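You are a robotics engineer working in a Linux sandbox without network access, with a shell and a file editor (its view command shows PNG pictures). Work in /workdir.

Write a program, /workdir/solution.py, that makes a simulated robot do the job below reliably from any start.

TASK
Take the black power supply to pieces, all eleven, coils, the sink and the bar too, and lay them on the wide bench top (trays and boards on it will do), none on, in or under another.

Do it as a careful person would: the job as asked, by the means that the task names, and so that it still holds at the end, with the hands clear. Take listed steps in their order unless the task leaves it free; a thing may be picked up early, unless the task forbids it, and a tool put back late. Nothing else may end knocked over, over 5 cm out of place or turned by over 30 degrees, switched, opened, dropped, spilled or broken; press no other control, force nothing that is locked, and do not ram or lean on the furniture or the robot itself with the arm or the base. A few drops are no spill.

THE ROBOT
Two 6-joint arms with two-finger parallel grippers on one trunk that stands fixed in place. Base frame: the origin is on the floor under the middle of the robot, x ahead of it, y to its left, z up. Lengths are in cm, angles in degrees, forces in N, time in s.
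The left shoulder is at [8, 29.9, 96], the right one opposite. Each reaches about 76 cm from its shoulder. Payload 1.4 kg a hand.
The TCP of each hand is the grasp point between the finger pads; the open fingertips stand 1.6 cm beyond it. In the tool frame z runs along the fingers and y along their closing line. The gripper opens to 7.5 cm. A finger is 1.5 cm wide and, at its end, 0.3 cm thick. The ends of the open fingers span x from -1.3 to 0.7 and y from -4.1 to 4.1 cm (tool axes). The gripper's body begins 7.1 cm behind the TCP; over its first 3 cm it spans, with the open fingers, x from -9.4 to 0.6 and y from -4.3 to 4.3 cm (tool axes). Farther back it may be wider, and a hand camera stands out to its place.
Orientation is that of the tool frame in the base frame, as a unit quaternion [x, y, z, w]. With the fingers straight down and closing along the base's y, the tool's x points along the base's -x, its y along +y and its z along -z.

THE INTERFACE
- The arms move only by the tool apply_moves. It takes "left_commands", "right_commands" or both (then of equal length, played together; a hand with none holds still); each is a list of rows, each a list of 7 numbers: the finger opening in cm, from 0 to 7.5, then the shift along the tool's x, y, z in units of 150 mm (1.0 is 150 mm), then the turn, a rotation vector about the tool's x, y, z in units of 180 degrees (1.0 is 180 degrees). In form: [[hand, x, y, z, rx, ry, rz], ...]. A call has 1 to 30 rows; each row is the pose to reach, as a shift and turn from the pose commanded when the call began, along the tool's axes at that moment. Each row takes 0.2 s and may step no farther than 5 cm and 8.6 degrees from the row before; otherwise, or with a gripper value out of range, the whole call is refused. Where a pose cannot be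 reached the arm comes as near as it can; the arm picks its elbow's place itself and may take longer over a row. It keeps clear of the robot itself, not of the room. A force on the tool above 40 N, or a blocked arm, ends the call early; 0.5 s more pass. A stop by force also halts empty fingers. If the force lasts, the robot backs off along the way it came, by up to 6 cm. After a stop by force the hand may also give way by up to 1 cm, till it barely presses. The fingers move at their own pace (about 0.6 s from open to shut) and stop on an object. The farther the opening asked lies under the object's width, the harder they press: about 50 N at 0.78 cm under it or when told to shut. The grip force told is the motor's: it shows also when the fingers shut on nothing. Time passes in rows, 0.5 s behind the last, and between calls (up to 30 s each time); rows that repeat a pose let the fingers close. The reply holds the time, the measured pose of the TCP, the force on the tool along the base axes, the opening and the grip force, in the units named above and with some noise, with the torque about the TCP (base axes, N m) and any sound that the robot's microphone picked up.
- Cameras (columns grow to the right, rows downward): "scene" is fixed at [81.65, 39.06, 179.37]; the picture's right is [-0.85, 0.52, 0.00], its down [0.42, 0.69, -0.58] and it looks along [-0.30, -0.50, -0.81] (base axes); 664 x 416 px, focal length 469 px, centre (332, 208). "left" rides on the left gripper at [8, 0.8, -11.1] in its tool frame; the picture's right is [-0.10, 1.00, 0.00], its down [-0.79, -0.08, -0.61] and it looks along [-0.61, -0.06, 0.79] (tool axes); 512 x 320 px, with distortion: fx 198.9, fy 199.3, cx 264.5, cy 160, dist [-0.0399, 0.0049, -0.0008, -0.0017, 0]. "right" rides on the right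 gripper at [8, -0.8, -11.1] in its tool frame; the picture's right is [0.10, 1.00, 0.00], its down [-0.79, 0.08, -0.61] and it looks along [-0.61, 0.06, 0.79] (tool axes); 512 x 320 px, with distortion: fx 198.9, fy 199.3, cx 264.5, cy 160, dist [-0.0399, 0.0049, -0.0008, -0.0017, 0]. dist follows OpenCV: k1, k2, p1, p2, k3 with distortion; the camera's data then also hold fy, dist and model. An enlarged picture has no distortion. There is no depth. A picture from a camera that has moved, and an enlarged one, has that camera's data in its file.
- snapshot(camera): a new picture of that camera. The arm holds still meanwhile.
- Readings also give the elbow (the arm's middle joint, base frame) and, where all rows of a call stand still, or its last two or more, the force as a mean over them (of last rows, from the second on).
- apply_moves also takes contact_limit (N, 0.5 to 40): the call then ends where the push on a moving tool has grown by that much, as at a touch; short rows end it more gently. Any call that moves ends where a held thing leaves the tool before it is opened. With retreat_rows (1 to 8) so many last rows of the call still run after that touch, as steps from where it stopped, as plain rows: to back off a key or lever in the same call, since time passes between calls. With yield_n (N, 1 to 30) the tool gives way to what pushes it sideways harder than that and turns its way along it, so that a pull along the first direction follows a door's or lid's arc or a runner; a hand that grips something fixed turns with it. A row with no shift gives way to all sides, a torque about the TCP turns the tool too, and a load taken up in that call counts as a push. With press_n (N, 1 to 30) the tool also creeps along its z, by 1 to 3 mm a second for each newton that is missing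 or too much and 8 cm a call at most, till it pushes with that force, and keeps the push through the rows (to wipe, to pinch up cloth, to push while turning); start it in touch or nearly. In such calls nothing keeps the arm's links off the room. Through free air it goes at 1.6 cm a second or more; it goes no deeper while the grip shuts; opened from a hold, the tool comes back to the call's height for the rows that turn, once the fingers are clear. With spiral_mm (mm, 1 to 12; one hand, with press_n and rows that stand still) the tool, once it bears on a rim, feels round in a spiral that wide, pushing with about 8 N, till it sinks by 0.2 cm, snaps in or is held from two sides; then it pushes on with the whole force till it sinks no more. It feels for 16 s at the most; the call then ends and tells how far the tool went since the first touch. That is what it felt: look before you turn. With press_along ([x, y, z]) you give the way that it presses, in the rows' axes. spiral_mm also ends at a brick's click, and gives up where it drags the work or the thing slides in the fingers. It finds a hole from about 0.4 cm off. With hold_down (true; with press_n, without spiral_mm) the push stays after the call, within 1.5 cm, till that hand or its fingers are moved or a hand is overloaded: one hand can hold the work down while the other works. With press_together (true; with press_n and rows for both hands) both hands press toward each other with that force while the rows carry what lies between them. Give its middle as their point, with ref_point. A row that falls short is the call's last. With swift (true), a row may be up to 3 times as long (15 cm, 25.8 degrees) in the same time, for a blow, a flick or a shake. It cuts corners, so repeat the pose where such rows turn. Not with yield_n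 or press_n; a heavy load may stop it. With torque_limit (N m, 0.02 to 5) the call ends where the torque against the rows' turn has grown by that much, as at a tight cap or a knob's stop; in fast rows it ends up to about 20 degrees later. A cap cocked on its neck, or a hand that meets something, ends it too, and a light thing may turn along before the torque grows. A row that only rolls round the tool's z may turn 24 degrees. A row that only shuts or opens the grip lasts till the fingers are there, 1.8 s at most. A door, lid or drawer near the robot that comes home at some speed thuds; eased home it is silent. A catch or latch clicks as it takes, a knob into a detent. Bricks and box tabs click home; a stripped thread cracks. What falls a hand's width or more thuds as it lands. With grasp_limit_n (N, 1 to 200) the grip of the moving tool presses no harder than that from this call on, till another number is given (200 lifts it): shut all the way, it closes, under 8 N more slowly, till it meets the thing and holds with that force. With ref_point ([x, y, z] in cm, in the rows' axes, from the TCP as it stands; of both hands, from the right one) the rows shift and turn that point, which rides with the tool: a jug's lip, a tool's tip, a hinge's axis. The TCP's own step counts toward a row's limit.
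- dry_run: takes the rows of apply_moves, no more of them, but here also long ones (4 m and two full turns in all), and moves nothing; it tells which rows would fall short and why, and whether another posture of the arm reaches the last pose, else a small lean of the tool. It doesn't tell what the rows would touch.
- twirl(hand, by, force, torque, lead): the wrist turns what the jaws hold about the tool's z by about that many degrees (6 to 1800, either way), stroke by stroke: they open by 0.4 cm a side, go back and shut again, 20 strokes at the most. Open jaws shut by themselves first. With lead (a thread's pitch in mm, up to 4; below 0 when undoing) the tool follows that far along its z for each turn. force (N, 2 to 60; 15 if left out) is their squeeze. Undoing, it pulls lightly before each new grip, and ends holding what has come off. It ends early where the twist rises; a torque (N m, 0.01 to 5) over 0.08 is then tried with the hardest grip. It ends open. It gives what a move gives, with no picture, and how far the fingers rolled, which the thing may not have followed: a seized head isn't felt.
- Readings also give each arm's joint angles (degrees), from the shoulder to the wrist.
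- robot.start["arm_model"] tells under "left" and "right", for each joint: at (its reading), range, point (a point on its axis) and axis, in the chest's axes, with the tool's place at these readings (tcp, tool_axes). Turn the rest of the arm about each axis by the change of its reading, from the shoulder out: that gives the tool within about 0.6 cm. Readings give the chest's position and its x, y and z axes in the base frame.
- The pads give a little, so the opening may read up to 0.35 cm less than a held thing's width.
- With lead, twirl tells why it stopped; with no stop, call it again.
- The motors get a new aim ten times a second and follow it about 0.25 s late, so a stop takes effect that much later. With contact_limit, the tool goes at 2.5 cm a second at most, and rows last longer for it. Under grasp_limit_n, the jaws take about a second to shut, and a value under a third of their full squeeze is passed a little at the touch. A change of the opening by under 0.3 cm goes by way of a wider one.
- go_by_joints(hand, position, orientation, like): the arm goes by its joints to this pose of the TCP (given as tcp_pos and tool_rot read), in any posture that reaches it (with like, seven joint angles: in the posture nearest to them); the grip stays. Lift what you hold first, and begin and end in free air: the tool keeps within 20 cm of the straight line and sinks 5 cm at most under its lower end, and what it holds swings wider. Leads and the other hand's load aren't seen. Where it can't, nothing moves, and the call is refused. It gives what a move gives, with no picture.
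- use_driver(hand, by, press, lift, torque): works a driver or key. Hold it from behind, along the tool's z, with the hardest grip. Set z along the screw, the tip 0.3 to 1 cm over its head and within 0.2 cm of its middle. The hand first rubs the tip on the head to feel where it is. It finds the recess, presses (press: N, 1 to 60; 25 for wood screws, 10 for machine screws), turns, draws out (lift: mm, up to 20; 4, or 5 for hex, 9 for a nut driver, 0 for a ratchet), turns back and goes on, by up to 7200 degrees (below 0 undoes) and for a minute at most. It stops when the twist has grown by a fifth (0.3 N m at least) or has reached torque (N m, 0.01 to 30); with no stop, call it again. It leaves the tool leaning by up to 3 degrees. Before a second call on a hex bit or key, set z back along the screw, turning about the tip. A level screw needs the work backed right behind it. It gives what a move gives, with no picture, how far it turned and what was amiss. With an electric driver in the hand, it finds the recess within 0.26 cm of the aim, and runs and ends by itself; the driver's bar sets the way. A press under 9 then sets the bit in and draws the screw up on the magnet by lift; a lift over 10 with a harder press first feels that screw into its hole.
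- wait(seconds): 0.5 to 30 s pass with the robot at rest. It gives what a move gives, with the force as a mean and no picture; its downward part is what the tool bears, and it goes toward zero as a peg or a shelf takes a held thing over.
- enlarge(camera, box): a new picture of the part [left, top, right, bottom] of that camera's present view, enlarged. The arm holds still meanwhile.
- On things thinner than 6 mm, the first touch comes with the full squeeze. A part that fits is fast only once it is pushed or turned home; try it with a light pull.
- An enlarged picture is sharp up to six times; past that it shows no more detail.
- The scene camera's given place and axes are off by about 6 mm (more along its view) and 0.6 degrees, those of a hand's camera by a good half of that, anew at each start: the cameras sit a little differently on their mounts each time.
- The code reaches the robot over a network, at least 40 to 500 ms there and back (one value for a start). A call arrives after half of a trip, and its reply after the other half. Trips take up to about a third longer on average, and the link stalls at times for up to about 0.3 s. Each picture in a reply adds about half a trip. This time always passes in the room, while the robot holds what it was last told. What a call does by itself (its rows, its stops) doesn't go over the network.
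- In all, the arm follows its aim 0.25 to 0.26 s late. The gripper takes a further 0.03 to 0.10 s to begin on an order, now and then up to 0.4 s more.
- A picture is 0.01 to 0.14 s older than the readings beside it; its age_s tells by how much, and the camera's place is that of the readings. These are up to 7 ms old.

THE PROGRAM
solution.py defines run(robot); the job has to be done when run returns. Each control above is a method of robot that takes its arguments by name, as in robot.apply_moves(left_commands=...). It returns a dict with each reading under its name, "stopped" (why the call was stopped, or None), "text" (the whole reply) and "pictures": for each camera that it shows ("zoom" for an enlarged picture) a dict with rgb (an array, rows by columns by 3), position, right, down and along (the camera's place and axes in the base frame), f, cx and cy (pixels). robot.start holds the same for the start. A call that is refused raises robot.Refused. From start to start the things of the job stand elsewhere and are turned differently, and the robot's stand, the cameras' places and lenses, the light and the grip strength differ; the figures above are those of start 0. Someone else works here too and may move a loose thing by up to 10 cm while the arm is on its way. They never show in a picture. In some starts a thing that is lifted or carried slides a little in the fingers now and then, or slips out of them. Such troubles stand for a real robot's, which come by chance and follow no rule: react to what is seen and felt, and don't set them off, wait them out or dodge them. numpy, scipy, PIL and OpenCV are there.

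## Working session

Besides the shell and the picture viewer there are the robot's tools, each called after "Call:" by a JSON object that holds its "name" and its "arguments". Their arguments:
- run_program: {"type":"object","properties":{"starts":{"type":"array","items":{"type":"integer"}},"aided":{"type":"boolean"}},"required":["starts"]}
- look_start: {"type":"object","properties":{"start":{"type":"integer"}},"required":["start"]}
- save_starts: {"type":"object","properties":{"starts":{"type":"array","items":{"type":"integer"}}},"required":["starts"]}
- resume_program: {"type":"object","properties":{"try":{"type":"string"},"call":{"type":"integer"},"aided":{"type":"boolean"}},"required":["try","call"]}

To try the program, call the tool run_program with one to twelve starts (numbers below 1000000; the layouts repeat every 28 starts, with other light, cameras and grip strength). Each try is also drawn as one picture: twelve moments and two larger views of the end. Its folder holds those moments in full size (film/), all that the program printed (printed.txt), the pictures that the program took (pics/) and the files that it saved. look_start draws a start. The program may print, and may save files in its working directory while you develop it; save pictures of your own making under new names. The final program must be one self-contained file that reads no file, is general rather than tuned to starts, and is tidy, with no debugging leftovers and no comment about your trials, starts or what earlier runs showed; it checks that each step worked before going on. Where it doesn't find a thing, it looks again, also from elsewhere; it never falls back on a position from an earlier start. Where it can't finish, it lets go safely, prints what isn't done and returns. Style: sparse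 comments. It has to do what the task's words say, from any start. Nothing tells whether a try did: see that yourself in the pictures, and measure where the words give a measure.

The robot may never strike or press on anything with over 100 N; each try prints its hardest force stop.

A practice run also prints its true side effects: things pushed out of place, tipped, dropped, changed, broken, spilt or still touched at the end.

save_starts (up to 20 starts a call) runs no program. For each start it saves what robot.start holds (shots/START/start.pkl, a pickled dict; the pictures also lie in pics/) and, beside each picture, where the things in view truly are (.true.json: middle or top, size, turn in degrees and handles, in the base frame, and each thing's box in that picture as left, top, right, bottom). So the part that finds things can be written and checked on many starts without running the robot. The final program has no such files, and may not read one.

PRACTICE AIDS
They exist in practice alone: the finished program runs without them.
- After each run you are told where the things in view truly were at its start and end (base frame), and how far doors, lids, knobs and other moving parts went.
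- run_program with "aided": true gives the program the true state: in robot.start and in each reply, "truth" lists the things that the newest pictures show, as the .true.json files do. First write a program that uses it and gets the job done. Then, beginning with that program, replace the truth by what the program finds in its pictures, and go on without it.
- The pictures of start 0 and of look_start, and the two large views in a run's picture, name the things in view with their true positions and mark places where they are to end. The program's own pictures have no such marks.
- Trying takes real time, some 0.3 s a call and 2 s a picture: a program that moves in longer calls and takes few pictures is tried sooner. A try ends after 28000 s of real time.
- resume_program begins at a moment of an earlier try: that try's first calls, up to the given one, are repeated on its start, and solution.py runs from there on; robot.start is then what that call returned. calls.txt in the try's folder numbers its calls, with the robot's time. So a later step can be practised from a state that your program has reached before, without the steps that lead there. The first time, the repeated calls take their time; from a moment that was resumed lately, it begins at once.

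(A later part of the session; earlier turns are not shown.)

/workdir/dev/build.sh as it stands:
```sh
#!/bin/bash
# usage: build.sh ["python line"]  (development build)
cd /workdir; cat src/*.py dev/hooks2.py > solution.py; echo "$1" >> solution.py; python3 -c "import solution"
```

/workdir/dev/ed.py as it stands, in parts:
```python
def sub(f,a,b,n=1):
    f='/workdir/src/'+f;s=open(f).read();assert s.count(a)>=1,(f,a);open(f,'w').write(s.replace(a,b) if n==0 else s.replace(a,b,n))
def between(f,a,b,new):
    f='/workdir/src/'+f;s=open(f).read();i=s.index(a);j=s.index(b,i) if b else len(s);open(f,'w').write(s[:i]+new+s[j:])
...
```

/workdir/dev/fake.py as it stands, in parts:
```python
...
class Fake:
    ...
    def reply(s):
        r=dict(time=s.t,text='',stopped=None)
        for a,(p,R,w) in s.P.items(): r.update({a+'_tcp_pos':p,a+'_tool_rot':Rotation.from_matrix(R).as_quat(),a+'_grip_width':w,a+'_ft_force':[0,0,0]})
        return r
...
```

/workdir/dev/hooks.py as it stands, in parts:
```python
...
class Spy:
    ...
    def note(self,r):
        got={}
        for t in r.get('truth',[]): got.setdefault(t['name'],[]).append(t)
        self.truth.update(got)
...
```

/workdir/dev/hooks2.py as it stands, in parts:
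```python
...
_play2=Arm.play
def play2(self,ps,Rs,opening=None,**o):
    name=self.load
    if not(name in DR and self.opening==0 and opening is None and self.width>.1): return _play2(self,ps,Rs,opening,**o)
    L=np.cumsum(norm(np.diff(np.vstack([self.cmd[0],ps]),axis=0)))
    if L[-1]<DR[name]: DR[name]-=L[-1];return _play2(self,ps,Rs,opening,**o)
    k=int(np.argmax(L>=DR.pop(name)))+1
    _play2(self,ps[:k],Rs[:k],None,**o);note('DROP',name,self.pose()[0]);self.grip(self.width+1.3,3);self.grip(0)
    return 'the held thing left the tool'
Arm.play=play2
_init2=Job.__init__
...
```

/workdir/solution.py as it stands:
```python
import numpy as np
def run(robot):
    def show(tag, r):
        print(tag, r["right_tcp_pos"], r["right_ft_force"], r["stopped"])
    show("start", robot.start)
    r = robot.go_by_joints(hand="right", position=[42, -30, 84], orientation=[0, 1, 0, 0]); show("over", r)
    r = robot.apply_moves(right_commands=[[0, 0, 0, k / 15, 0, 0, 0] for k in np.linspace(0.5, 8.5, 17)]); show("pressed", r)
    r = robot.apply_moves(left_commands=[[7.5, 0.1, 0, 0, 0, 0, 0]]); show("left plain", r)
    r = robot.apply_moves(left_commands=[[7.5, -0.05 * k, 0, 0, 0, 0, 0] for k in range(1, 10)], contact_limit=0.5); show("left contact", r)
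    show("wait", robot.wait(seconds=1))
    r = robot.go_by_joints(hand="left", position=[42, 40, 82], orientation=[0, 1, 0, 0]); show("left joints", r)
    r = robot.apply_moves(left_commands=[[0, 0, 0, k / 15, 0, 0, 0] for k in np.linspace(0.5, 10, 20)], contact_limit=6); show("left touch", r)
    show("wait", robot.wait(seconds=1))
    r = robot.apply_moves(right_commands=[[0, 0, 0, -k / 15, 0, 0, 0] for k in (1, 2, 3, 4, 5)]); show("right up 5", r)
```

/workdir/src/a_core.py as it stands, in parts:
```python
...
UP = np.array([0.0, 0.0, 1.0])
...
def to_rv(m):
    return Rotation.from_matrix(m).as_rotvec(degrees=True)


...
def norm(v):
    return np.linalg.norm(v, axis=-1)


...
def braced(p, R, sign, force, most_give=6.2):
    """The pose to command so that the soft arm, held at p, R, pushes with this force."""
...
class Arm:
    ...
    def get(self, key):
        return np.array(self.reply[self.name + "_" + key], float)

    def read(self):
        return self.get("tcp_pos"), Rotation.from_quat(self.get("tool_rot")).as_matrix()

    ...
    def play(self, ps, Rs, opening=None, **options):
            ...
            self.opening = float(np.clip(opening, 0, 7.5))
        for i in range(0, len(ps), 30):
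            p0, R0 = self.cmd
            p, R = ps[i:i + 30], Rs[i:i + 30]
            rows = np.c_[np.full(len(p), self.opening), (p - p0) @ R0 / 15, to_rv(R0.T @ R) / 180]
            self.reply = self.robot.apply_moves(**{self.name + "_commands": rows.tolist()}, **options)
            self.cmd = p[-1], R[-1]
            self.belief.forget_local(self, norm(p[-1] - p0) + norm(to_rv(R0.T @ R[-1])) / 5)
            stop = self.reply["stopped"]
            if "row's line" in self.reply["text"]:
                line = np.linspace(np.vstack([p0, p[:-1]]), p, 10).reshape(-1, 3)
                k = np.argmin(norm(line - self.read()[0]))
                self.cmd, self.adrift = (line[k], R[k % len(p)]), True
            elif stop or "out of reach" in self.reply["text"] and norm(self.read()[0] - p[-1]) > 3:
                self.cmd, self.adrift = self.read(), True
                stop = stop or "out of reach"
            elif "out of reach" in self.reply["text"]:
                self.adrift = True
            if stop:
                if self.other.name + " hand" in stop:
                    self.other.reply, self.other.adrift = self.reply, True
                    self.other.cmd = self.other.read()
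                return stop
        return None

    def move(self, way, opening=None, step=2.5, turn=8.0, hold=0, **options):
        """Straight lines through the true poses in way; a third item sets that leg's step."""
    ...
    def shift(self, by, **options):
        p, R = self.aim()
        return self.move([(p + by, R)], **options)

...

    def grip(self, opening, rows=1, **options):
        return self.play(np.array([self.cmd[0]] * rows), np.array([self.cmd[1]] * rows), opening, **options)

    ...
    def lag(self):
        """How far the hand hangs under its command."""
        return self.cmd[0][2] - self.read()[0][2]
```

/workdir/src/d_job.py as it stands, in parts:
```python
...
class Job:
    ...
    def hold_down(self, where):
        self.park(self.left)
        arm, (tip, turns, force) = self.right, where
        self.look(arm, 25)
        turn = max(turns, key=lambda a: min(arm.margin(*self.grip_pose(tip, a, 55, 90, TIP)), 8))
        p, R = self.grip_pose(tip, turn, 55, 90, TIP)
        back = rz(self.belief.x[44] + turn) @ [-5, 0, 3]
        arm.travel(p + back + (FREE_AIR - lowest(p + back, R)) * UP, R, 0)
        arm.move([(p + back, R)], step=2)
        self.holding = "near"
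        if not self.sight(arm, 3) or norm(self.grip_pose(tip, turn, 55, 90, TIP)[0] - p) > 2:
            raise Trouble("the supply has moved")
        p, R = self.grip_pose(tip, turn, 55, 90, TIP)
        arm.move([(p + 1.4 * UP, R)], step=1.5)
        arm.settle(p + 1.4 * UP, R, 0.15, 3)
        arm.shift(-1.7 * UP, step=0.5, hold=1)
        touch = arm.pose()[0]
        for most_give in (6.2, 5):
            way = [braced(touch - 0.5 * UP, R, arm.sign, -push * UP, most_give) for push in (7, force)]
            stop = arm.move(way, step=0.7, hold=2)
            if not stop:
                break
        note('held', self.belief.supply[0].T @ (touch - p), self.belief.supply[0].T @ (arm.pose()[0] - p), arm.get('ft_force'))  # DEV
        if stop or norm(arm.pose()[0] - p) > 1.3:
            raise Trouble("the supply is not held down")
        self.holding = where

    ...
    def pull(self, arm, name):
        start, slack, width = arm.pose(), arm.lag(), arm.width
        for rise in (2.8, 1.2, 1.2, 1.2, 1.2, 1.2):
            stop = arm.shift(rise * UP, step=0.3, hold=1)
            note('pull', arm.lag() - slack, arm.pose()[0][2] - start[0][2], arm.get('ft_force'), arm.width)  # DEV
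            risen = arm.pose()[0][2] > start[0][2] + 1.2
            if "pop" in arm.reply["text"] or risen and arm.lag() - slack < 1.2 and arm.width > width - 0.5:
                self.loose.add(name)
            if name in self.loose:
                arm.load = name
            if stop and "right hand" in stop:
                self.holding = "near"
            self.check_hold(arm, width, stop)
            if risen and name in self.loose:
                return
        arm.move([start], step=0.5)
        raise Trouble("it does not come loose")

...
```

Call:
{"name": "run_program", "arguments": {"starts": [200], "aided": true}}

```text
start 200: the program ran to its end; ended at 17 s after 9 calls; force stops 0; side effects: none; picture: runs/033_start200/film.png
truly, at the start (base frame, cm): wide bench top top [45.0, -12.0, 76.0], turned -90.0 degrees; black supply chassis middle [34.6, 15.9, 80.1], turned -77.0 degrees; dusty supply fan middle [28.6, 17.6, 80.2], turned -77.0 degrees; black supply hood middle [34.6, 15.9, 81.4], turned -77.0 degrees; brass hood screw middle [39.5, 22.2, 84.9], turned -77.0 degrees; brass hood screw middle [29.7, 9.7, 84.9], turned -77.0 degrees; dust brush middle [55.0, 23.0, 76.8], turned -86.0 degrees; thumb screw middle [59.2, 5.0, 84.9], turned -90.0 degrees; scrap scale tare button middle [55.4, 41.0, 77.9], slid to -0.0 (shut 0.0, open 0.2); mended supply connector middle [62.5, 31.0, 76.5], turned 0.0 degrees; sleeved loom middle [63.9, 24.6, 76.8]; start bridge middle [62.5, 33.0, 76.5], turned 0.0 degrees; sponge middle [64.4, 12.9, 77.6]; supply hood middle [65.0, 0.0, 80.4], turned -90.0 degrees; dead supply board middle [64.5, 0.0, 79.2], turned -90.0 degrees; pliers middle [60.4, -22.8, 76.8], turned -15.0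 degrees
truly, at the end (base frame, cm): wide bench top top [45.0, -12.0, 76.0], turned -90.0 degrees; black supply chassis middle [34.6, 15.9, 80.1], turned -77.0 degrees; dusty supply fan middle [28.6, 17.6, 80.2], turned -77.0 degrees; black supply hood middle [34.6, 15.9, 81.4], turned -77.0 degrees; brass hood screw middle [39.5, 22.2, 84.9], turned -77.0 degrees; brass hood screw middle [29.7, 9.7, 84.9], turned -77.0 degrees; choke core middle [55.5, -34.7, 77.8], turned -125.0 degrees; copper coil middle [55.2, -36.0, 77.8], turned -125.0 degrees; copper coil middle [56.6, -33.9, 77.8], turned -125.0 degrees; pliers middle [60.4, -22.8, 76.8], turned -15.0 degrees; copper coil middle [56.5, -42.9, 77.8], turned -70.0 degrees; choke core middle [56.5, -44.2, 77.8], turned -70.0 degrees; start bridge middle [62.5, 33.0, 76.5], turned 0.0 degrees; dust brush middle [55.0, 23.0, 76.8], turned -86.0 degrees; copper coil middle [57.3, -45.2, 77.8], turned -70.0 degrees; steel yoke middle [59.4, -43.1, 77.8], turned -70.0 degrees
truly, parts that move: scrap scale tare button slides from 0 (shut) to 2 (open) mm: -0 at the start, -0 to -0 on the way, -0 at the end
start [27.11, -2.73, 99.35] [-0.5, -1.0, -0.6] None
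over [42.47, -30.17, 84.46] [-1.2, -0.3, 0.3] None
pressed [42.19, -30.03, 77.41] [0.4, -1.4, 8.7] None
left plain [42.19, -30.04, 77.41] [0.1, -0.9, 9.6] None
left contact [42.09, -30.08, 77.57] [0.5, 1.0, 0.7] stopped in row 1 (left hand): the force on the tool changed by as much as was asked; the commanded pose now lies on the row's line, as far along as the tool got
wait [42.09, -30.08, 77.57] [0.7, 0.5, -0.2] None
left joints [42.09, -30.03, 77.56] [-1.0, 0.0, 0.0] None
left touch [42.1, -30.09, 77.58] [-0.5, -0.2, 0.4] stopped in row 13 (left hand): the force on the tool changed by as much as was asked; the commanded pose now lies on the row's line, as far along as the tool got
wait [42.1, -30.09, 77.57] [0.4, -0.5, 0.1] None
right up 5 [41.91, -30.14, 82.22] [0.3, -0.6, -1.0] None
```

```bash
cd /workdir && cp -r src dev/src_031 && cat dev/ed.py && grep -n "adrift\|holding" src/*.py | cut -c1-170
```

```text
def sub(f,a,b,n=1):
    f='/workdir/src/'+f;s=open(f).read();assert s.count(a)>=1,(f,a);open(f,'w').write(s.replace(a,b) if n==0 else s.replace(a,b,n))
def between(f,a,b,new):
    f='/workdir/src/'+f;s=open(f).read();i=s.index(a);j=s.index(b,i) if b else len(s);open(f,'w').write(s[:i]+new+s[j:])
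A,B,C,D='a_core.py','b_vision.py','c_bench.py','d_job.py'
src/a_core.py:283:        self.adrift = False
src/a_core.py:403:                self.cmd, self.adrift = (line[k], R[k % len(p)]), True
src/a_core.py:405:                self.cmd, self.adrift = self.read(), True
src/a_core.py:408:                self.adrift = True
src/a_core.py:411:                    self.other.reply, self.other.adrift = self.reply, True
src/a_core.py:466:        if self.adrift:
src/a_core.py:470:            self.adrift = False
src/d_job.py:67:        self.work_pose = self.gap = self.holding = None
src/d_job.py:323:        self.holding = "near"
src/d_job.py:339:        self.holding = where
src/d_job.py:342:        if self.holding:
src/d_job.py:343:            arm, self.holding = self.right, None
src/d_job.py:355:        if self.holding or "board" in self.todo[1:]:
src/d_job.py:564:                self.holding = "near"
src/d_job.py:574:        if self.holding != where:
src/d_job.py:930:            if arm is self.right and self.holding:
```

```bash
cd /workdir && python3 - <<'E'
import sys;sys.path.insert(0,'dev')
from ed import *
sub(A,'''            stop = self.reply["stopped"]
''','''            stop = self.reply["stopped"]
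            if stop:  # A stop also makes the other arm's measured pose its command.
                self.other.reply, self.other.adrift = self.reply, True
                self.other.cmd = self.other.read()
''')
sub(A,'''                if self.other.name + " hand" in stop:
                    self.other.reply, self.other.adrift = self.reply, True
                    self.other.cmd = self.other.read()
''','')
between(A,'''        if self.adrift:
''','''    def grip(''','''        at, turned = self.read()
        note('miss', self.name, self.adrift, '%.2f %.1f' % (norm(at - self.cmd[0]), norm(to_rv(turned @ self.cmd[1].T)))) if self.adrift or norm(at - self.cmd[0]) > 1.3 else 0  # DEV
        if self.adrift or norm(at - self.cmd[0]) > 2.2 or norm(to_rv(turned @ self.cmd[1].T)) > 6:
            self.renew_command()

    def renew_command(self):
        """Commands the present aim outright, since rows count from a command that may have been changed."""
        try:
            self.reply = self.robot.go_by_joints(hand=self.name, position=self.cmd[0].tolist(),
                                                 orientation=Rotation.from_matrix(self.cmd[1]).as_quat().tolist(),
                                                 like=self.get("joint angles").tolist())
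            self.adrift = False
        except self.robot.Refused:
            self.adrift = True
        note('renewed', self.adrift, self.read()[0] - self.cmd[0])  # DEV

''')
sub(D,"self.work_pose = self.gap = self.holding = None","self.work_pose = self.gap = self.holding = self.pressing = None")
sub(D,'''            way = [braced(touch - 0.5 * UP, R, arm.sign, -push * UP, most_give) for push in (7, force)]
            stop = arm.move(way, step=0.7, hold=2)
''','''            self.pressing = [braced(touch - 0.5 * UP, R, arm.sign, -push * UP, most_give) for push in (7, force)]
            stop = arm.move(self.pressing, step=0.7, hold=2)
''')
sub(D,'''            stop = arm.shift(rise * UP, step=0.3, hold=1)
''','''            if self.right.lag() > -1:
                self.right.move(self.pressing, step=0.7, hold=2)
                note('pressed again', self.right.lag(), self.right.get('ft_force'))  # DEV
            stop = arm.shift(rise * UP, step=0.3, hold=1)
''')
sub(D,'''            if stop and "right hand" in stop:
                self.holding = "near"
''','')
sub(D,"if self.holding != where:","if self.holding != where or self.right.adrift:")
sub(D,"arm.get('ft_force'))  # DEV\n        if stop or norm","arm.get('ft_force'), arm.lag())  # DEV\n        if stop or norm")
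E
sed -n 383,418p src/a_core.py; cat dev/drops.py; grep -h "pull " runs/032_start207/printed.txt
```

```text
    def play(self, ps, Rs, opening=None, **options):
        """Runs poses given as readings; returns why it stopped early, or None."""
        q, margin = inverse(ps, Rs, self.sign)
        if margin.min() < min(-14, inverse(*self.cmd, self.sign)[1] - 1):
            raise Trouble(f"the {self.name} arm cannot reach there")
        (p0, R0), (p1, R1) = forward(q, self.sign), forward(np.clip(q, *(LIMITS + [0.7, -0.7]).T), self.sign)
        ps, Rs = ps + p1 - p0, R1 @ tr(R0) @ Rs
        if opening is not None:
            self.opening = float(np.clip(opening, 0, 7.5))
        for i in range(0, len(ps), 30):
            p0, R0 = self.cmd
            p, R = ps[i:i + 30], Rs[i:i + 30]
            rows = np.c_[np.full(len(p), self.opening), (p - p0) @ R0 / 15, to_rv(R0.T @ R) / 180]
            self.reply = self.robot.apply_moves(**{self.name + "_commands": rows.tolist()}, **options)
            self.cmd = p[-1], R[-1]
            self.belief.forget_local(self, norm(p[-1] - p0) + norm(to_rv(R0.T @ R[-1])) / 5)
            stop = self.reply["stopped"]
            if stop:  # A stop also makes the other arm's measured pose its command.
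                self.other.reply, self.other.adrift = self.reply, True
                self.other.cmd = self.other.read()
            if "row's line" in self.reply["text"]:
                line = np.linspace(np.vstack([p0, p[:-1]]), p, 10).reshape(-1, 3)
                k = np.argmin(norm(line - self.read()[0]))
                self.cmd, self.adrift = (line[k], R[k % len(p)]), True
            elif stop or "out of reach" in self.reply["text"] and norm(self.read()[0] - p[-1]) > 3:
                self.cmd, self.adrift = self.read(), True
                stop = stop or "out of reach"
            elif "out of reach" in self.reply["text"]:
                self.adrift = True
            if stop:
                return stop
        return None

    def move(self, way, opening=None, step=2.5, turn=8.0, hold=0, **options):
        """Straight lines through the true poses in way; a third item sets that leg's step."""
        p0, R0 = self.cmd
import sys;sys.path.insert(0,'/workdir/dev')
from lay import things
print('DROPS='+repr({tuple(things(s%28)['black supply hood'][0]['centre'][:2]):d for s,d in eval(sys.argv[1]).items()}))
[207 344] pull 1.0142733841459233 1.799916657566797 [ 0.3  0.4 -0.9] 2.4
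[233 390] pull 0.5903076526114432 2.218061904646106 [ 0.3  0.5 -1. ] 3.81
[256 432] pull 2.551404433987983 0.26948433000961813 [-0.4  0.3 -6.9] 1.12
[257 434] pull 0.47852211584245197 3.524586176778527 [-1.4  2.  -1.1] 1.11
[281 483] pull 2.0358953920593876 0.7732630633378363 [-0.4  0.  -6. ] 4.67
[282 484] pull 2.590531919870088 1.4373865341454888 [ 1.8 -0.1 -6.8] 4.67
[324 560] pull 2.257008887605636 0.5852493595490245 [ 1.4 -0.4 -8. ] 3.57
[325 561] pull 2.8320516845098638 1.2388009955203216 [  2.   -0.5 -10.2] 3.57
[326 563] pull 3.487512879286271 1.8017822340226815 [  2.3  -0.6 -11.7] 3.57
[327 565] pull 3.973427911043345 2.535308230231152 [  2.8  -0.8 -13.2] 3.54
[328 567] pull 4.509832059423118 3.208043447163547 [  2.9   0.1 -13.5] 3.54
[329 568] pull 4.906761129954802 4.022387052019795 [  2.6   0.9 -15.1] 3.54
```

```bash
cd /workdir && python3 - <<'E'
s=open('dev/hooks2.py').read()
s=s.replace("""self.grip(self.width+1.3,3);self.grip(0)
""","""self.grip(self.width+1.3,3);self.grip(0)
    _play2(self,self.cmd[0]+np.outer([.5,1,1.5,2],UP),np.array([self.cmd[1]]*4),None,contact_limit=.5)
""")
open('dev/hooks2.py','w').write(s)
E
dev/build.sh "LIMIT=3000"
```

```text
(no output)
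```

Call:
{"name": "run_program", "arguments": {"starts": [212,213,214,215,216,217,218,219,220,221,222,223], "aided": false}}

```text
start 212: the program ran to its end; ended at 610 s after 371 calls; force stops 0; side effects: none; picture: runs/034_start212/film.png
truly, at the start (base frame, cm): wide bench top top [50.0, -12.0, 76.0], turned -90.0 degrees; black supply chassis middle [42.8, -2.7, 80.1], turned -26.0 degrees; dusty supply fan middle [37.7, -6.3, 80.2], turned -26.0 degrees; black supply hood middle [42.8, -2.7, 81.4], turned -26.0 degrees; brass hood screw middle [41.0, 5.1, 84.9], turned -26.0 degrees; brass hood screw middle [44.6, -10.4, 84.9], turned -26.0 degrees; thumb screw middle [64.2, 5.0, 84.9], turned -90.0 degrees; choke core middle [60.5, -34.7, 77.8], turned -125.0 degrees; pliers middle [65.4, -22.8, 76.8], turned -15.0 degrees; copper coil middle [60.2, -36.0, 77.8], turned -125.0 degrees; copper coil middle [61.6, -33.9, 77.8], turned -125.0 degrees; dust brush middle [60.0, 23.0, 76.8], turned -86.0 degrees; steel yoke middle [63.1, -36.5, 77.8], turned -125.0 degrees
truly, at the end (base frame, cm): wide bench top top [50.0, -12.0, 76.0], turned -90.0 degrees; black supply chassis middle [41.3, -0.4, 80.1], turned -96.0 degrees; supply circuit board middle [39.6, 14.4, 77.9], turned 173.0 degrees; dusty supply fan middle [50.6, 40.2, 80.0], turned -27.0 degrees; leaved steel core middle [37.4, 34.2, 78.5], turned -37.0 degrees; taped choke coil middle [45.2, 36.1, 77.8], turned -37.0 degrees; taped choke coil middle [51.5, 32.7, 77.8], turned -87.0 degrees; black supply hood middle [41.5, -58.2, 81.1], turned -177.0 degrees; brass hood screw middle [52.0, 44.5, 77.1], turned -7.0 degrees; copper coil middle [60.2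, -36.0, 77.8], turned -125.0 degrees; choke core middle [60.5, -34.7, 77.8], turned -125.0 degrees; scrap scale tare button middle [60.4, 41.0, 77.9], slid to -0.0 (shut 0.0, open 0.2); copper coil middle [61.6, -33.9, 77.8], turned -125.0 degrees; copper coil middle [61.5, -42.9, 77.8], turned -70.0 degrees; choke core middle [61.5, -44.2, 77.8], turned -70.0 degrees; steel yoke middle [63.1, -36.5, 77.8], turned -125.0 degrees
truly, parts that move: scrap scale tare button slides from 0 (shut) to 2 (open) mm: -0 at the start, -0 to -0 on the way, -0 at the end; supply fan wheel turns from 0 (shut) to 360 (open) degrees: 0 at the start, 0 to 0 on the way, 0 at the end; supply rocker switch turns from -11 (shut) to 11 (open) degrees: -11 at the start, -11 to -11 on the way, -11 at the end
.52 surprise 25.3 [ 0.62 -0.22 -0.05]
[357 579] pull 2.63096877416001 0.1662627794421354 [  0.   -0.3 -12.1] 3.55
[358 580] >> heard: pop
[358 580] pull 1.0275150242969602 2.9925011243452246 [-0.6  0.7 -1.9] 3.55
[362 591] lay board [39. 14. 79.] turn [ -0.   0. -90.]
[364 598] down [ 0.07 -0.03 -0.01] [0.1 0.  2.9] 3.55
[368 604] register board 2.71 [0.15 0.   0.  ]
Done.
[371 610] end wall 821

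start 213: the program ran to its end; ended at 660 s after 369 calls; force stops 0; side effects: none; picture: runs/034_start213/film.png
truly, at the start (base frame, cm): wide bench top top [60.0, -7.0, 76.0], turned -90.0 degrees; black supply chassis middle [49.5, 3.4, 80.1], turned -95.0 degrees; dusty supply fan middle [44.3, 6.9, 80.2], turned -95.0 degrees; black supply hood middle [49.5, 3.4, 81.4], turned -95.0 degrees; brass hood screw middle [56.1, 7.8, 84.9], turned -95.0 degrees; brass hood screw middle [42.8, -1.0, 84.9], turned -95.0 degrees
truly, at the end (base frame, cm): wide bench top top [60.0, -7.0, 76.0], turned -90.0 degrees; black supply chassis middle [48.6, 4.5, 80.1], turned -93.0 degrees; supply circuit board middle [46.5, 21.7, 77.9], turned -94.0 degrees; comb heat sink middle [62.4, 45.4, 78.4], turned -85.0 degrees; dusty supply fan middle [53.0, 48.0, 80.0], turned -4.0 degrees; leaved steel core middle [59.8, 33.4, 78.5], turned -65.0 degrees; taped choke coil middle [50.9, 35.5, 77.8], turned -24.0 degrees; leaved steel bar middle [57.1, 39.5, 76.6], turned -15.0 degrees; black supply hood middle [52.1, -52.5, 81.1], turned -175.0 degrees; brass hood screw middle [53.2, 52.8, 77.1], turned -21.0 degrees
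truly, parts that move: scrap scale tare button slides from 0 (shut) to 2 (open) mm: -0 at the start, -0 to -0 on the way, -0 at the end; supply rocker switch turns from -11 (shut) to 11 (open) degrees: -11 at the start, -11 to -11 on the way, -11 at the end; supply fan wheel turns from 0 (shut) to 360 (open) degrees: 0 at the start, 0 to 0 on the way, 0 at the end; dead supply fan wheel turns from 0 (shut) to 360 (open) degrees: 0 at the start, 0 to 0 on the way, 0 at the end
urprise 34.4 [ 0.72 -0.23  0.04]
[355 629] pull 2.6123686983379315 0.16955218359244384 [  0.4   1.3 -10. ] 3.58
[356 631] >> heard: pop
[356 631] pull 1.1695909604497103 2.810324937596377 [-0.3 -0.1 -0.8] 3.58
[360 642] lay board [47.  22.  79.1] turn [0. 0. 0.]
[362 649] down [-0.06  0.06  0.07] [ 0.3 -1.5  3.5] 3.58
[366 654] register board 2.21 [-0.3  -0.15  0.  ]
Done.
[369 660] end wall 841

start 214: the program ran to its end; ended at 656 s after 403 calls; force stops 0; side effects: none; picture: runs/034_start214/film.png
truly, at the start (base frame, cm): wide bench top top [65.0, 3.0, 76.0], turned -90.0 degrees; black supply chassis middle [53.8, 22.9, 80.1], turned -72.0 degrees; dusty supply fan middle [47.7, 24.0, 80.2], turned -72.0 degrees; black supply hood middle [53.8, 22.9, 81.4], turned -72.0 degrees; brass hood screw middle [58.2, 29.5, 84.9], turned -72.0 degrees; brass hood screw middle [49.5, 16.2, 84.9], turned -72.0 degrees
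truly, at the end (base frame, cm): wide bench top top [65.0, 3.0, 76.0], turned -90.0 degrees; black supply chassis middle [52.5, 14.5, 80.1], turned -97.0 degrees; supply circuit board middle [49.7, 31.6, 77.9], turned -87.0 degrees; dusty supply fan middle [55.2, 59.5, 80.0], turned 12.0 degrees; leaved steel core middle [51.0, 48.6, 78.5], turned -48.0 degrees; taped choke coil middle [54.8, 51.4, 77.8], turned -49.0 degrees; taped choke coil middle [63.8, 47.7, 77.8], turned -89.0 degrees; leaved steel bar middle [60.2, 52.7, 76.6], turned -48.0 degrees; black supply hood middle [56.7, -45.5, 81.1], turned -179.0 degrees; brass hood screw middle [50.3, 64.2, 77.1], turned -26.0 degrees; brass hood screw middle [48.3, 59.5, 76.7], turned -172.0 degrees
truly, parts that move: supply rocker switch turns from -11 (shut) to 11 (open) degrees: -11 at the start, -11 to -11 on the way, -11 at the end; scrap scale tare button slides from 0 (shut) to 2 (open) mm: -0 at the start, -0 to -0 on the way, -0 at the end; supply fan wheel turns from 0 (shut) to 360 (open) degrees: 0 at the start, 0 to 0 on the way, 0 at the end
hare 0.62 surprise 34.4 [ 0.59 -0.5  -0.22]
[389 626] >> heard: pop
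[389 626] pull 1.6079669965074714 1.1874074348638857 [-0.3 -0.1 -3. ] 3.58
[390 628] pull 1.907211422554937 2.085412181783667 [-0.4 -0.4 -2.3] 3.58
[394 640] lay board [50.   32.   79.19] turn [ 0.  0. 10.]
[396 646] down [0.01 0.05 0.06] [ 1.1 -1.8  2.9] 3.58
[400 651] register board 2.11 [0. 0. 0.]
Done.
[403 656] end wall 848

start 215: the program ran to its end; ended at 603 s after 359 calls; force stops 0; side effects: none; picture: runs/034_start215/film.png
truly, at the start (base frame, cm): wide bench top top [50.0, -2.0, 76.0], turned -90.0 degrees; black supply chassis middle [44.3, 13.4, 80.1], turned -129.0 degrees; dusty supply fan middle [41.9, 19.2, 80.2], turned -129.0 degrees; black supply hood middle [44.3, 13.4, 81.4], turned -129.0 degrees; brass hood screw middle [52.3, 13.4, 84.9], turned -129.0 degrees; brass hood screw middle [36.3, 13.4, 84.9], turned -129.0 degrees; dust brush middle [60.0, 33.0, 76.8], turned -86.0 degrees; thumb screw middle [64.2, 15.0, 84.9], turned -90.0 degrees; sponge middle [69.0, 22.0, 77.6]; scrap scale tare button middle [60.4, 51.0, 77.9], slid to -0.0 (shut 0.0, open 0.2); sleeved loom middle [68.9, 34.6, 76.8]; supply hood middle [70.0, 10.0, 80.4], turned -90.0 degrees; supply rocker switch middle [72.4, 31.6, 80.6], turned to -11.0 degrees (shut -11.0, open 11.0); mended supply connector middle [67.5, 41.0, 76.5], turned 0.0 degrees; start bridge middle [67.5, 43.0, 76.5], turned 0.0 degrees; dead supply board middle [69.5, 10.0, 79.2], turned -90.0 degrees
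truly, at the end (base frame, cm): wide bench top top [50.0, -2.0, 76.0], turned -90.0 degrees; black supply chassis middle [40.7, 3.7, 80.1], turned -98.0 degrees; supply circuit board middle [40.2, 21.0, 77.9], turned -50.0 degrees; dusty supply fan middle [47.9, 56.3, 80.0], turned -30.0 degrees; leaved steel core middle [50.3, 42.7, 78.5], turned -100.0 degrees; taped choke coil middle [44.0, 44.9, 77.8], turned -41.0 degrees; black supply hood middle [42.1, -55.7, 81.1], turned 179.0 degrees; brass hood screw middle [38.4, 51.9, 77.1], turned -170.0 degrees; choke core middle [61.5, -34.2, 77.8], turned -70.0 degrees; dust brush middle [60.0, 33.0, 76.8], turned -86.0 degrees; copper coil middle [61.5, -32.9, 77.8], turned -70.0 degrees; copper coil middle [60.2, -26.0, 77.8], turned -125.0 degrees; copper coil middle [62.3, -35.2, 77.8], turned -70.0 degrees; choke core middle [60.6, -24.7, 77.8], turned -125.0 degrees; scrap scale tare button middle [60.4, 51.0, 77.9], slid to -0.0 (shut 0.0, open 0.2); copper coil middle [61.6, -23.9, 77.8], turned -125.0 degrees
truly, parts that move: scrap scale tare button slides from 0 (shut) to 2 (open) mm: -0 at the start, -0 to -0 on the way, -0 at the end; supply rocker switch turns from -11 (shut) to 11 (open) degrees: -11 at the start, -11 to -11 on the way, -11 at the end; supply fan wheel turns from 0 (shut) to 360 (open) degrees: 0 at the start, 0 to 0 on the way, 0 at the end
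7746775 [  1.3  -0.9 -11. ] 3.57
[345 574] pull 3.523507758468412 0.46329551813666114 [  1.   -1.  -13.4] 3.57
[346 576] >> heard: pop
[346 576] pull 1.3018203862180258 3.8880080874005216 [-0.1  0.  -3.3] 3.57
[350 586] lay board [40.  21.  79.1] turn [-0. -0. 50.]
[352 592] down [0.03 0.   0.13] [-0.2 -1.4  4.6] 3.57
[356 597] register board 2.38 [-0.15 -0.15  0.  ]
Done.
[359 603] end wall 803

start 216: the program ran to its end; ended at 574 s after 386 calls; force stops 0; side effects: none; picture: runs/034_start216/film.png
truly, at the start (base frame, cm): wide bench top top [60.0, -12.0, 76.0], turned -90.0 degrees; black supply chassis middle [50.1, 8.0, 80.1], turned -88.0 degrees; dusty supply fan middle [44.5, 10.8, 80.2], turned -88.0 degrees; black supply hood middle [50.1, 8.0, 81.4], turned -88.0 degrees; brass hood screw middle [56.1, 13.2, 84.9], turned -88.0 degrees; brass hood screw middle [44.1, 2.7, 84.9], turned -88.0 degrees
truly, at the end (base frame, cm): wide bench top top [60.0, -12.0, 76.0], turned -90.0 degrees; black supply chassis middle [47.8, 6.7, 80.1], turned -94.0 degrees; supply circuit board middle [46.6, 23.3, 77.9], turned -95.0 degrees; comb heat sink middle [56.6, 46.1, 78.4], turned -106.0 degrees; dusty supply fan middle [47.4, 45.9, 80.0], turned -46.0 degrees; leaved steel core middle [45.7, 39.2, 78.5], turned -46.0 degrees; taped choke coil middle [51.6, 37.5, 77.8], turned 164.0 degrees; taped choke coil middle [59.4, 33.3, 77.8], turned -56.0 degrees; leaved steel bar middle [56.5, 41.6, 76.6], turned -16.0 degrees; black supply hood middle [52.1, -51.6, 81.1], turned -177.0 degrees; brass hood screw middle [60.3, 48.4, 77.1], turned -77.0 degrees
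truly, parts that move: scrap scale tare button slides from 0 (shut) to 2 (open) mm: -0 at the start, -0 to -0 on the way, -0 at the end; supply rocker switch turns from -11 (shut) to 11 (open) degrees: -11 at the start, -11 to -11 on the way, -11 at the end; supply fan wheel turns from 0 (shut) to 360 (open) degrees: 0 at the start, 0 to 0 on the way, 0 at the end
17726793 [ 0.9  0.2 -8.3] 3.58
[372 547] pull 3.5631987114183516 0.3773003080617201 [  1.5  -0.6 -12.7] 3.58
[373 549] >> heard: pop
[373 549] pull 0.8516360993068304 4.297315147518077 [ 0.6 -0.2 -1.9] 3.58
[377 559] lay board [47.   23.   78.91] turn [0. 0. 0.]
[379 565] down [ 0.07 -0.    0.13] [ 0.5 -0.9  1. ] 3.58
[383 569] register board 2.05 [-0.3  -0.15  0.  ]
Done.
[386 574] end wall 776

start 217: the program ran to its end; ended at 600 s after 388 calls; force stops 0; side effects: none; picture: runs/034_start217/film.png
truly, at the start (base frame, cm): wide bench top top [60.0, -7.0, 76.0], turned -90.0 degrees; black supply chassis middle [56.0, 15.0, 80.1], turned -103.0 degrees; dusty supply fan middle [51.3, 19.2, 80.2], turned -103.0 degrees; black supply hood middle [56.0, 15.0, 81.4], turned -103.0 degrees; brass hood screw middle [48.8, 11.5, 84.9], turned -103.0 degrees
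truly, at the end (base frame, cm): wide bench top top [60.0, -7.0, 76.0], turned -90.0 degrees; black supply chassis middle [48.0, 4.4, 80.1], turned -98.0 degrees; supply circuit board middle [50.1, 18.5, 77.9], turned 171.0 degrees; dusty supply fan middle [56.6, 44.3, 80.0], turned -19.0 degrees; leaved steel core middle [48.2, 35.6, 78.5], turned -49.0 degrees; taped choke coil middle [54.7, 37.9, 77.8], turned -30.0 degrees; black supply hood middle [52.6, -52.6, 81.1], turned -179.0 degrees; brass hood screw middle [49.2, 52.1, 77.1], turned 174.0 degrees
truly, parts that move: supply rocker switch turns from -11 (shut) to 11 (open) degrees: -11 at the start, -11 to -11 on the way, -11 at the end; supply fan wheel turns from 0 (shut) to 360 (open) degrees: 0 at the start, 0 to 0 on the way, 0 at the end; dead supply fan wheel turns from 0 (shut) to 360 (open) degrees: 0 at the start, 0 to 0 on the way, 0 at the end; scrap scale tare button slides from 0 (shut) to 2 (open) mm: -0 at the start, -0 to -0 on the way, -0 at the end
e 46.2 [ 0.66 -0.46 -0.15]
[374 569] pull 2.5821507290395402 0.22410225837887765 [ 1.7 -0.7 -9.8] 3.56
[375 571] >> heard: pop
[375 571] pull 1.2429398354733934 2.787289361765616 [-0.6 -0.2 -1.4] 3.56
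[379 582] lay board [49.   19.   78.86] turn [  0.   0. -90.]
[381 589] down [ 0.16  0.03 -0.09] [ 0.3 -0.7 -1.7] 3.56
[385 594] register board 2.67 [-0.3   0.45  0.  ]
Done.
[388 600] end wall 813

start 218: the program ran to its end; ended at 561 s after 372 calls; force stops 0; side effects: none; picture: runs/034_start218/film.png
truly, at the start (base frame, cm): wide bench top top [65.0, -12.0, 76.0], turned -90.0 degrees; black supply chassis middle [52.6, 10.7, 80.1], turned -100.0 degrees; supply circuit board middle [54.6, 10.3, 78.7], turned -100.0 degrees; dusty supply fan middle [47.7, 14.6, 80.2], turned -100.0 degrees; black supply hood middle [52.6, 10.7, 81.4], turned -100.0 degrees; brass hood screw middle [59.6, 14.5, 84.9], turned -100.0 degrees; brass hood screw middle [45.6, 6.9, 84.9], turned -100.0 degrees
truly, at the end (base frame, cm): wide bench top top [65.0, -12.0, 76.0], turned -90.0 degrees; black supply chassis middle [51.7, 11.9, 80.1], turned -96.0 degrees; supply circuit board middle [54.1, 25.9, 77.9], turned 164.0 degrees; comb heat sink middle [52.2, 43.2, 78.4], turned -98.0 degrees; dusty supply fan middle [60.2, 44.1, 80.0], turned -26.0 degrees; leaved steel core middle [53.3, 38.5, 78.5], turned -18.0 degrees; taped choke coil middle [62.5, 38.0, 77.8], turned -61.0 degrees; taped choke coil middle [67.6, 33.4, 77.8], turned -58.0 degrees; leaved steel bar middle [48.3, 48.2, 76.6], turned -88.0 degrees; black supply hood middle [57.4, -42.8, 81.1], turned 111.0 degrees; brass hood screw middle [61.7, 48.7, 77.1], turned -89.0 degrees; brass hood screw middle [53.5, 48.2, 77.1], turned 131.0 degrees
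truly, parts that move: scrap scale tare button slides from 0 (shut) to 2 (open) mm: -0 at the start, -0 to -0 on the way, -0 at the end; supply fan wheel turns from 0 (shut) to 360 (open) degrees: 0 at the start, 0 to 0 on the way, 0 at the end; supply rocker switch turns from -11 (shut) to 11 (open) degrees: -11 at the start, -11 to -11 on the way, -11 at the end
052 [ 0.8 -0.9 -8.6] 3.56
[358 530] pull 3.6429194518812267 0.38393859273493547 [  2.1  -0.7 -11.8] 3.54
[359 532] >> heard: pop
[359 532] pull 1.6186743074457297 3.6344841763898614 [-0.6 -0.3 -2.5] 3.54
[363 543] lay board [53.   26.   79.13] turn [  -0.   -0. -100.]
[365 550] down [0.04 0.03 0.37] [ 2.5 -1.3  2.9] 3.56
[369 556] register board 2.67 [0.3  0.75 0.  ]
Done.
[372 561] end wall 768

start 219: the program ran to its end; ended at 700 s after 399 calls; force stops 0; side effects: none; picture: runs/034_start219/film.png
truly, at the start (base frame, cm): wide bench top top [50.0, -7.0, 76.0], turned -90.0 degrees; black supply chassis middle [39.4, 6.5, 80.1], turned -53.0 degrees; dusty supply fan middle [33.2, 5.6, 80.2], turned -53.0 degrees; black supply hood middle [39.4, 6.5, 81.4], turned -53.0 degrees; brass hood screw middle [41.3, 14.2, 84.9], turned -53.0 degrees; brass hood screw middle [37.4, -1.2, 84.9], turned -53.0 degrees; thumb screw middle [64.2, 10.0, 84.9], turned -90.0 degrees; dust brush middle [60.0, 28.0, 76.8], turned -86.0 degrees; supply hood middle [70.0, 5.0, 80.4], turned -90.0 degrees
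truly, at the end (base frame, cm): wide bench top top [50.0, -7.0, 76.0], turned -90.0 degrees; black supply chassis middle [41.9, 2.6, 80.1], turned -97.0 degrees; supply circuit board middle [39.1, 17.9, 77.9], turned 172.0 degrees; comb heat sink middle [37.5, 28.2, 78.4], turned -48.0 degrees; black supply hood middle [40.7, -54.7, 81.1], turned -178.0 degrees; brass hood screw middle [44.8, 52.2, 77.1], turned 138.0 degrees; brass hood screw middle [39.6, 51.7, 77.1], turned -170.0 degrees; copper coil middle [60.2, -31.0, 77.8], turned -125.0 degrees; scrap scale tare button middle [60.4, 46.0, 77.9], slid to -0.0 (shut 0.0, open 0.2); choke core middle [61.5, -39.2, 77.8], turned -70.0 degrees; choke core middle [60.6, -29.7, 77.8], turned -125.0 degrees; copper coil middle [61.5, -37.9, 77.8], turned -70.0 degrees; dust brush middle [60.0, 28.0, 76.8], turned -86.0 degrees; copper coil middle [62.3, -40.2, 77.8], turned -70.0 degrees; copper coil middle [61.6, -28.9, 77.8], turned -125.0 degrees; steel yoke middle [63.1, -31.5, 77.8], turned -125.0 degrees
truly, parts that move: scrap scale tare button slides from 0 (shut) to 2 (open) mm: -0 at the start, -0 to -0 on the way, -0 at the end; supply rocker switch turns from -11 (shut) to 11 (open) degrees: -11 at the start, -11 to -11 on the way, -11 at the end
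rprise 1.9 [-0.01 -0.06  0.02]
[378 658] sight l score 0.42 share 0.61 surprise 32.2 [ 0.57 -0.47 -0.25]
[386 670] >> heard: pop
[386 670] pull 1.5663096803085352 1.2576580100182184 [-0.6  1.8 -3.3] 3.53
[390 681] lay board [39.   18.   79.16] turn [ -0.  -0. -90.]
[392 689] down [ 0.14 -0.06  0.01] [ 0.6 -0.4  0.7] 3.53
[396 694] register board 2.88 [0.15 0.3  0.  ]
Done.
[399 700] end wall 883

start 220: the program ran to its end; ended at 571 s after 364 calls; force stops 0; side effects: none; picture: runs/034_start220/film.png
truly, at the start (base frame, cm): wide bench top top [55.0, -17.0, 76.0], turned -90.0 degrees; black supply chassis middle [47.7, -1.2, 80.1], turned -110.0 degrees; dusty supply fan middle [43.6, 3.6, 80.2], turned -110.0 degrees; black supply hood middle [47.7, -1.2, 81.4], turned -110.0 degrees; brass hood screw middle [55.3, 1.4, 84.9], turned -110.0 degrees; brass hood screw middle [40.2, -3.7, 84.9], turned -110.0 degrees
truly, at the end (base frame, cm): wide bench top top [55.0, -17.0, 76.0], turned -90.0 degrees; black supply chassis middle [43.1, 0.6, 80.1], turned -97.0 degrees; supply circuit board middle [44.6, 15.0, 77.9], turned 172.0 degrees; comb heat sink middle [58.0, 30.7, 78.4], turned -58.0 degrees; dusty supply fan middle [46.1, 40.4, 80.0], turned -38.0 degrees; leaved steel core middle [57.7, 23.6, 78.5], turned -68.0 degrees; taped choke coil middle [43.6, 34.4, 77.8], turned -28.0 degrees; taped choke coil middle [49.8, 32.7, 77.8], turned -58.0 degrees; leaved steel bar middle [56.0, 35.7, 76.6], turned -8.0 degrees; black supply hood middle [45.8, -56.8, 81.1], turned -89.0 degrees; brass hood screw middle [57.8, 42.9, 77.1], turned -19.0 degrees; copper coil middle [65.2, -41.0, 77.8], turned -125.0 degrees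; choke core middle [65.5, -39.7, 77.8], turned -125.0 degrees; scrap scale tare button middle [65.4, 36.0, 77.9], slid to -0.0 (shut 0.0, open 0.2); copper coil middle [66.6, -38.9, 77.8], turned -125.0 degrees
truly, parts that move: scrap scale tare button slides from 0 (shut) to 2 (open) mm: -0 at the start, -0 to -0 on the way, -0 at the end; supply rocker switch turns from -11 (shut) to 11 (open) degrees: -11 at the start, -11 to -11 on the way, -11 at the end; supply fan wheel turns from 0 (shut) to 360 (open) degrees: 0 at the start, 0 to 0 on the way, 0 at the end
67 surprise 2.1 [0.09 0.03 0.1 ]
[346 534] sight l score 0.45 share 0.60 surprise 29.8 [ 0.56 -0.39 -0.17]
[351 543] >> heard: pop
[351 543] pull 1.575551495970899 1.215478219787741 [-0.5  0.7 -2.8] 3.57
[355 554] lay board [45.   15.   79.19] turn [  0.  -0. -90.]
[357 561] down [-0.06  0.05 -0.1 ] [ 1.  -0.7  1.3] 3.57
[361 566] register board 2.75 [0.3  0.15 0.  ]
Done.
[364 571] end wall 769

start 221: the program ran to its end; ended at 590 s after 394 calls; force stops 0; side effects: none; picture: runs/034_start221/film.png
truly, at the start (base frame, cm): wide bench top top [60.0, -17.0, 76.0], turned -90.0 degrees; black supply chassis middle [54.0, 8.0, 80.1], turned -100.0 degrees; dusty supply fan middle [49.1, 11.9, 80.2], turned -100.0 degrees; black supply hood middle [54.0, 8.0, 81.4], turned -100.0 degrees; brass hood screw middle [61.0, 11.8, 84.9], turned -100.0 degrees; brass hood screw middle [47.0, 4.1, 84.9], turned -100.0 degrees
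truly, at the end (base frame, cm): wide bench top top [60.0, -17.0, 76.0], turned -90.0 degrees; black supply chassis middle [46.8, 3.4, 80.1], turned -96.0 degrees; supply circuit board middle [49.1, 17.6, 77.9], turned 172.0 degrees; comb heat sink middle [47.7, 37.4, 78.4], turned -79.0 degrees; dusty supply fan middle [57.2, 35.0, 80.0], turned -48.0 degrees; leaved steel core middle [44.3, 32.5, 78.5], turned -18.0 degrees; taped choke coil middle [51.5, 32.4, 77.8], turned -48.0 degrees; taped choke coil middle [57.2, 27.5, 77.8], turned -109.0 degrees; black supply hood middle [50.5, -49.2, 81.1], turned -87.0 degrees; brass hood screw middle [54.0, 42.7, 77.1], turned 162.0 degrees
truly, parts that move: scrap scale tare button slides from 0 (shut) to 2 (open) mm: -0 at the start, -0 to -0 on the way, -0 at the end; supply rocker switch turns from -11 (shut) to 11 (open) degrees: -11 at the start, -11 to -11 on the way, -11 at the end; supply fan wheel turns from 0 (shut) to 360 (open) degrees: 0 at the start, 0 to 0 on the way, 0 at the end
 surprise 19.9 [ 0.32 -0.33 -0.1 ]
[380 561] pull 2.625855692190754 0.16605419361304996 [ 0.5  0.1 -8. ] 3.55
[381 562] >> heard: pop
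[381 562] pull 2.404288712121172 1.623587676871125 [ 1.8 -1.3 -2.6] 3.55
[385 573] lay board [49.   18.   79.07] turn [ -0.   0. -90.]
[387 580] down [ 0.13  0.07 -0.05] [2.3 0.1 0.2] 3.55
[391 585] register board 2.59 [0.3  0.15 0.  ]
Done.
[394 590] end wall 786

start 222: the program ran to its end; ended at 690 s after 352 calls; force stops 0; side effects: none; picture: runs/034_start222/film.png
truly, at the start (base frame, cm): wide bench top top [45.0, -7.0, 76.0], turned -90.0 degrees; black supply chassis middle [37.7, 15.7, 80.1], turned -88.0 degrees; dusty supply fan middle [32.1, 18.5, 80.2], turned -88.0 degrees; black supply hood middle [37.7, 15.7, 81.4], turned -88.0 degrees; brass hood screw middle [43.7, 21.0, 84.9], turned -88.0 degrees; brass hood screw middle [31.7, 10.5, 84.9], turned -88.0 degrees; thumb screw middle [59.2, 10.0, 84.9], turned -90.0 degrees; dust brush middle [55.0, 28.0, 76.8], turned -86.0 degrees; supply hood middle [65.0, 5.0, 80.4], turned -90.0 degrees; pliers middle [60.4, -17.8, 76.8], turned -15.0 degrees; sponge middle [64.5, 18.0, 77.6]; dead supply board middle [64.5, 5.0, 79.2], turned -90.0 degrees
truly, at the end (base frame, cm): wide bench top top [45.0, -7.0, 76.0], turned -90.0 degrees; black supply chassis middle [43.0, 3.4, 80.1], turned -98.0 degrees; supply circuit board middle [30.5, 19.6, 77.9], turned -89.0 degrees; comb heat sink middle [41.9, 46.5, 78.4], turned -39.0 degrees; dusty supply fan middle [45.0, 52.2, 80.0], turned -19.0 degrees; leaved steel core middle [28.7, 53.5, 78.5], turned 21.0 degrees; taped choke coil middle [33.4, 43.9, 77.8], turned -9.0 degrees; taped choke coil middle [41.6, 40.6, 77.8], turned -89.0 degrees; black supply hood middle [35.9, -50.2, 81.1], turned -179.0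 degrees; brass hood screw middle [33.3, 52.6, 77.1], turned 31.0 degrees; brass hood screw middle [38.3, 50.9, 77.1], turned -178.0 degrees; copper coil middle [55.2, -31.0, 77.8], turned -125.0 degrees; scrap scale tare button middle [55.4, 46.0, 77.9], slid to -0.0 (shut 0.0, open 0.2); copper coil middle [56.5, -37.9, 77.8], turned -70.0 degrees; choke core middle [55.6, -29.7, 77.8], turned -125.0 degrees; dust brush middle [55.0, 28.0, 76.8], turned -86.0 degrees
truly, parts that move: scrap scale tare button slides from 0 (shut) to 2 (open) mm: -0 at the start, -0 to -0 on the way, -0 at the end; supply rocker switch turns from -11 (shut) to 11 (open) degrees: -11 at the start, -11 to -11 on the way, -11 at the end
rprise 3.4 [ 0.13 -0.13  0.06]
[333 646] sight l score 0.43 share 0.61 surprise 43.7 [ 0.66 -0.55 -0.21]
[339 658] >> heard: pop
[339 658] pull 1.2579471635414023 1.5813977683907865 [-0.5  0.3 -2.2] 3.56
[343 671] lay board [30.   20.   79.02] turn [-0.  0. 10.]
[345 678] down [-0.04 -0.03  0.08] [-1.  -1.3  4.8] 3.56
[349 684] register board 2.40 [-1.05 -0.3   0.  ]
Done.
[352 690] end wall 872

start 223: the program ran to its end; ended at 643 s after 374 calls; force stops 0; side effects: none; picture: runs/034_start223/film.png
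truly, at the start (base frame, cm): wide bench top top [50.0, -2.0, 76.0], turned -90.0 degrees; black supply chassis middle [37.9, 10.2, 80.1], turned -91.0 degrees; black supply hood middle [37.9, 10.2, 81.4], turned -91.0 degrees; brass hood screw middle [44.2, 15.1, 84.9], turned -91.0 degrees; brass hood screw middle [31.6, 5.2, 84.9], turned -91.0 degrees; thumb screw middle [64.2, 15.0, 84.9], turned -90.0 degrees; dust brush middle [60.0, 33.0, 76.8], turned -86.0 degrees; choke core middle [60.6, -24.7, 77.8], turned -125.0 degrees; copper coil middle [60.2, -26.0, 77.8], turned -125.0 degrees; pliers middle [65.4, -12.8, 76.8], turned -15.0 degrees; copper coil middle [61.6, -23.9, 77.8], turned -125.0 degrees; supply hood middle [70.0, 10.0, 80.4], turned -90.0 degrees
truly, at the end (base frame, cm): wide bench top top [50.0, -2.0, 76.0], turned -90.0 degrees; black supply chassis middle [41.7, 3.0, 80.1], turned -98.0 degrees; supply circuit board middle [39.4, 19.9, 77.9], turned -39.0 degrees; leaved steel core middle [46.5, 40.6, 78.5], turned -9.0 degrees; black supply hood middle [41.1, -51.5, 81.1], turned -180.0 degrees; brass hood screw middle [38.1, 56.5, 77.1], turned 91.0 degrees; brass hood screw middle [43.9, 57.5, 77.1], turned -169.0 degrees; dust brush middle [60.0, 33.0, 76.8], turned -86.0 degrees; choke core middle [61.5, -34.2, 77.8], turned -70.0 degrees; copper coil middle [61.5, -32.9, 77.8], turned -70.0 degrees; copper coil middle [60.2, -26.0, 77.8], turned -125.0 degrees; copper coil middle [62.3, -35.2, 77.8], turned -70.0 degrees; scrap scale tare button middle [60.4, 51.0, 77.9], slid to -0.0 (shut 0.0, open 0.2); choke core middle [60.6, -24.7, 77.8], turned -125.0 degrees; copper coil middle [61.6, -23.9, 77.8], turned -125.0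 degrees; steel yoke middle [64.4, -33.1, 77.8], turned -70.0 degrees
truly, parts that move: scrap scale tare button slides from 0 (shut) to 2 (open) mm: -0 at the start, -0 to -0 on the way, -0 at the end; supply rocker switch turns from -11 (shut) to 11 (open) degrees: -11 at the start, -11 to -11 on the way, -11 at the end; supply fan wheel turns from 0 (shut) to 360 (open) degrees: 0 at the start, 0 to 0 on the way, 0 at the end
rprise 18.6 [ 0.07 -0.11  0.03]
[360 613] pull 2.58695099738776 0.2299521214962681 [  0.6  -0.4 -10.8] 3.56
[361 614] >> heard: pop
[361 614] pull 1.1796263572923777 2.8555831007533214 [-1.4  0.6 -2. ] 3.56
[365 626] lay board [39.   20.   79.14] turn [ 0.  0. 60.]
[367 631] down [-0.09  0.08  0.07] [ 0.1 -0.6  3.4] 3.56
[371 637] register board 2.50 [0.   0.15 0.  ]
Done.
[374 642] end wall 813
```

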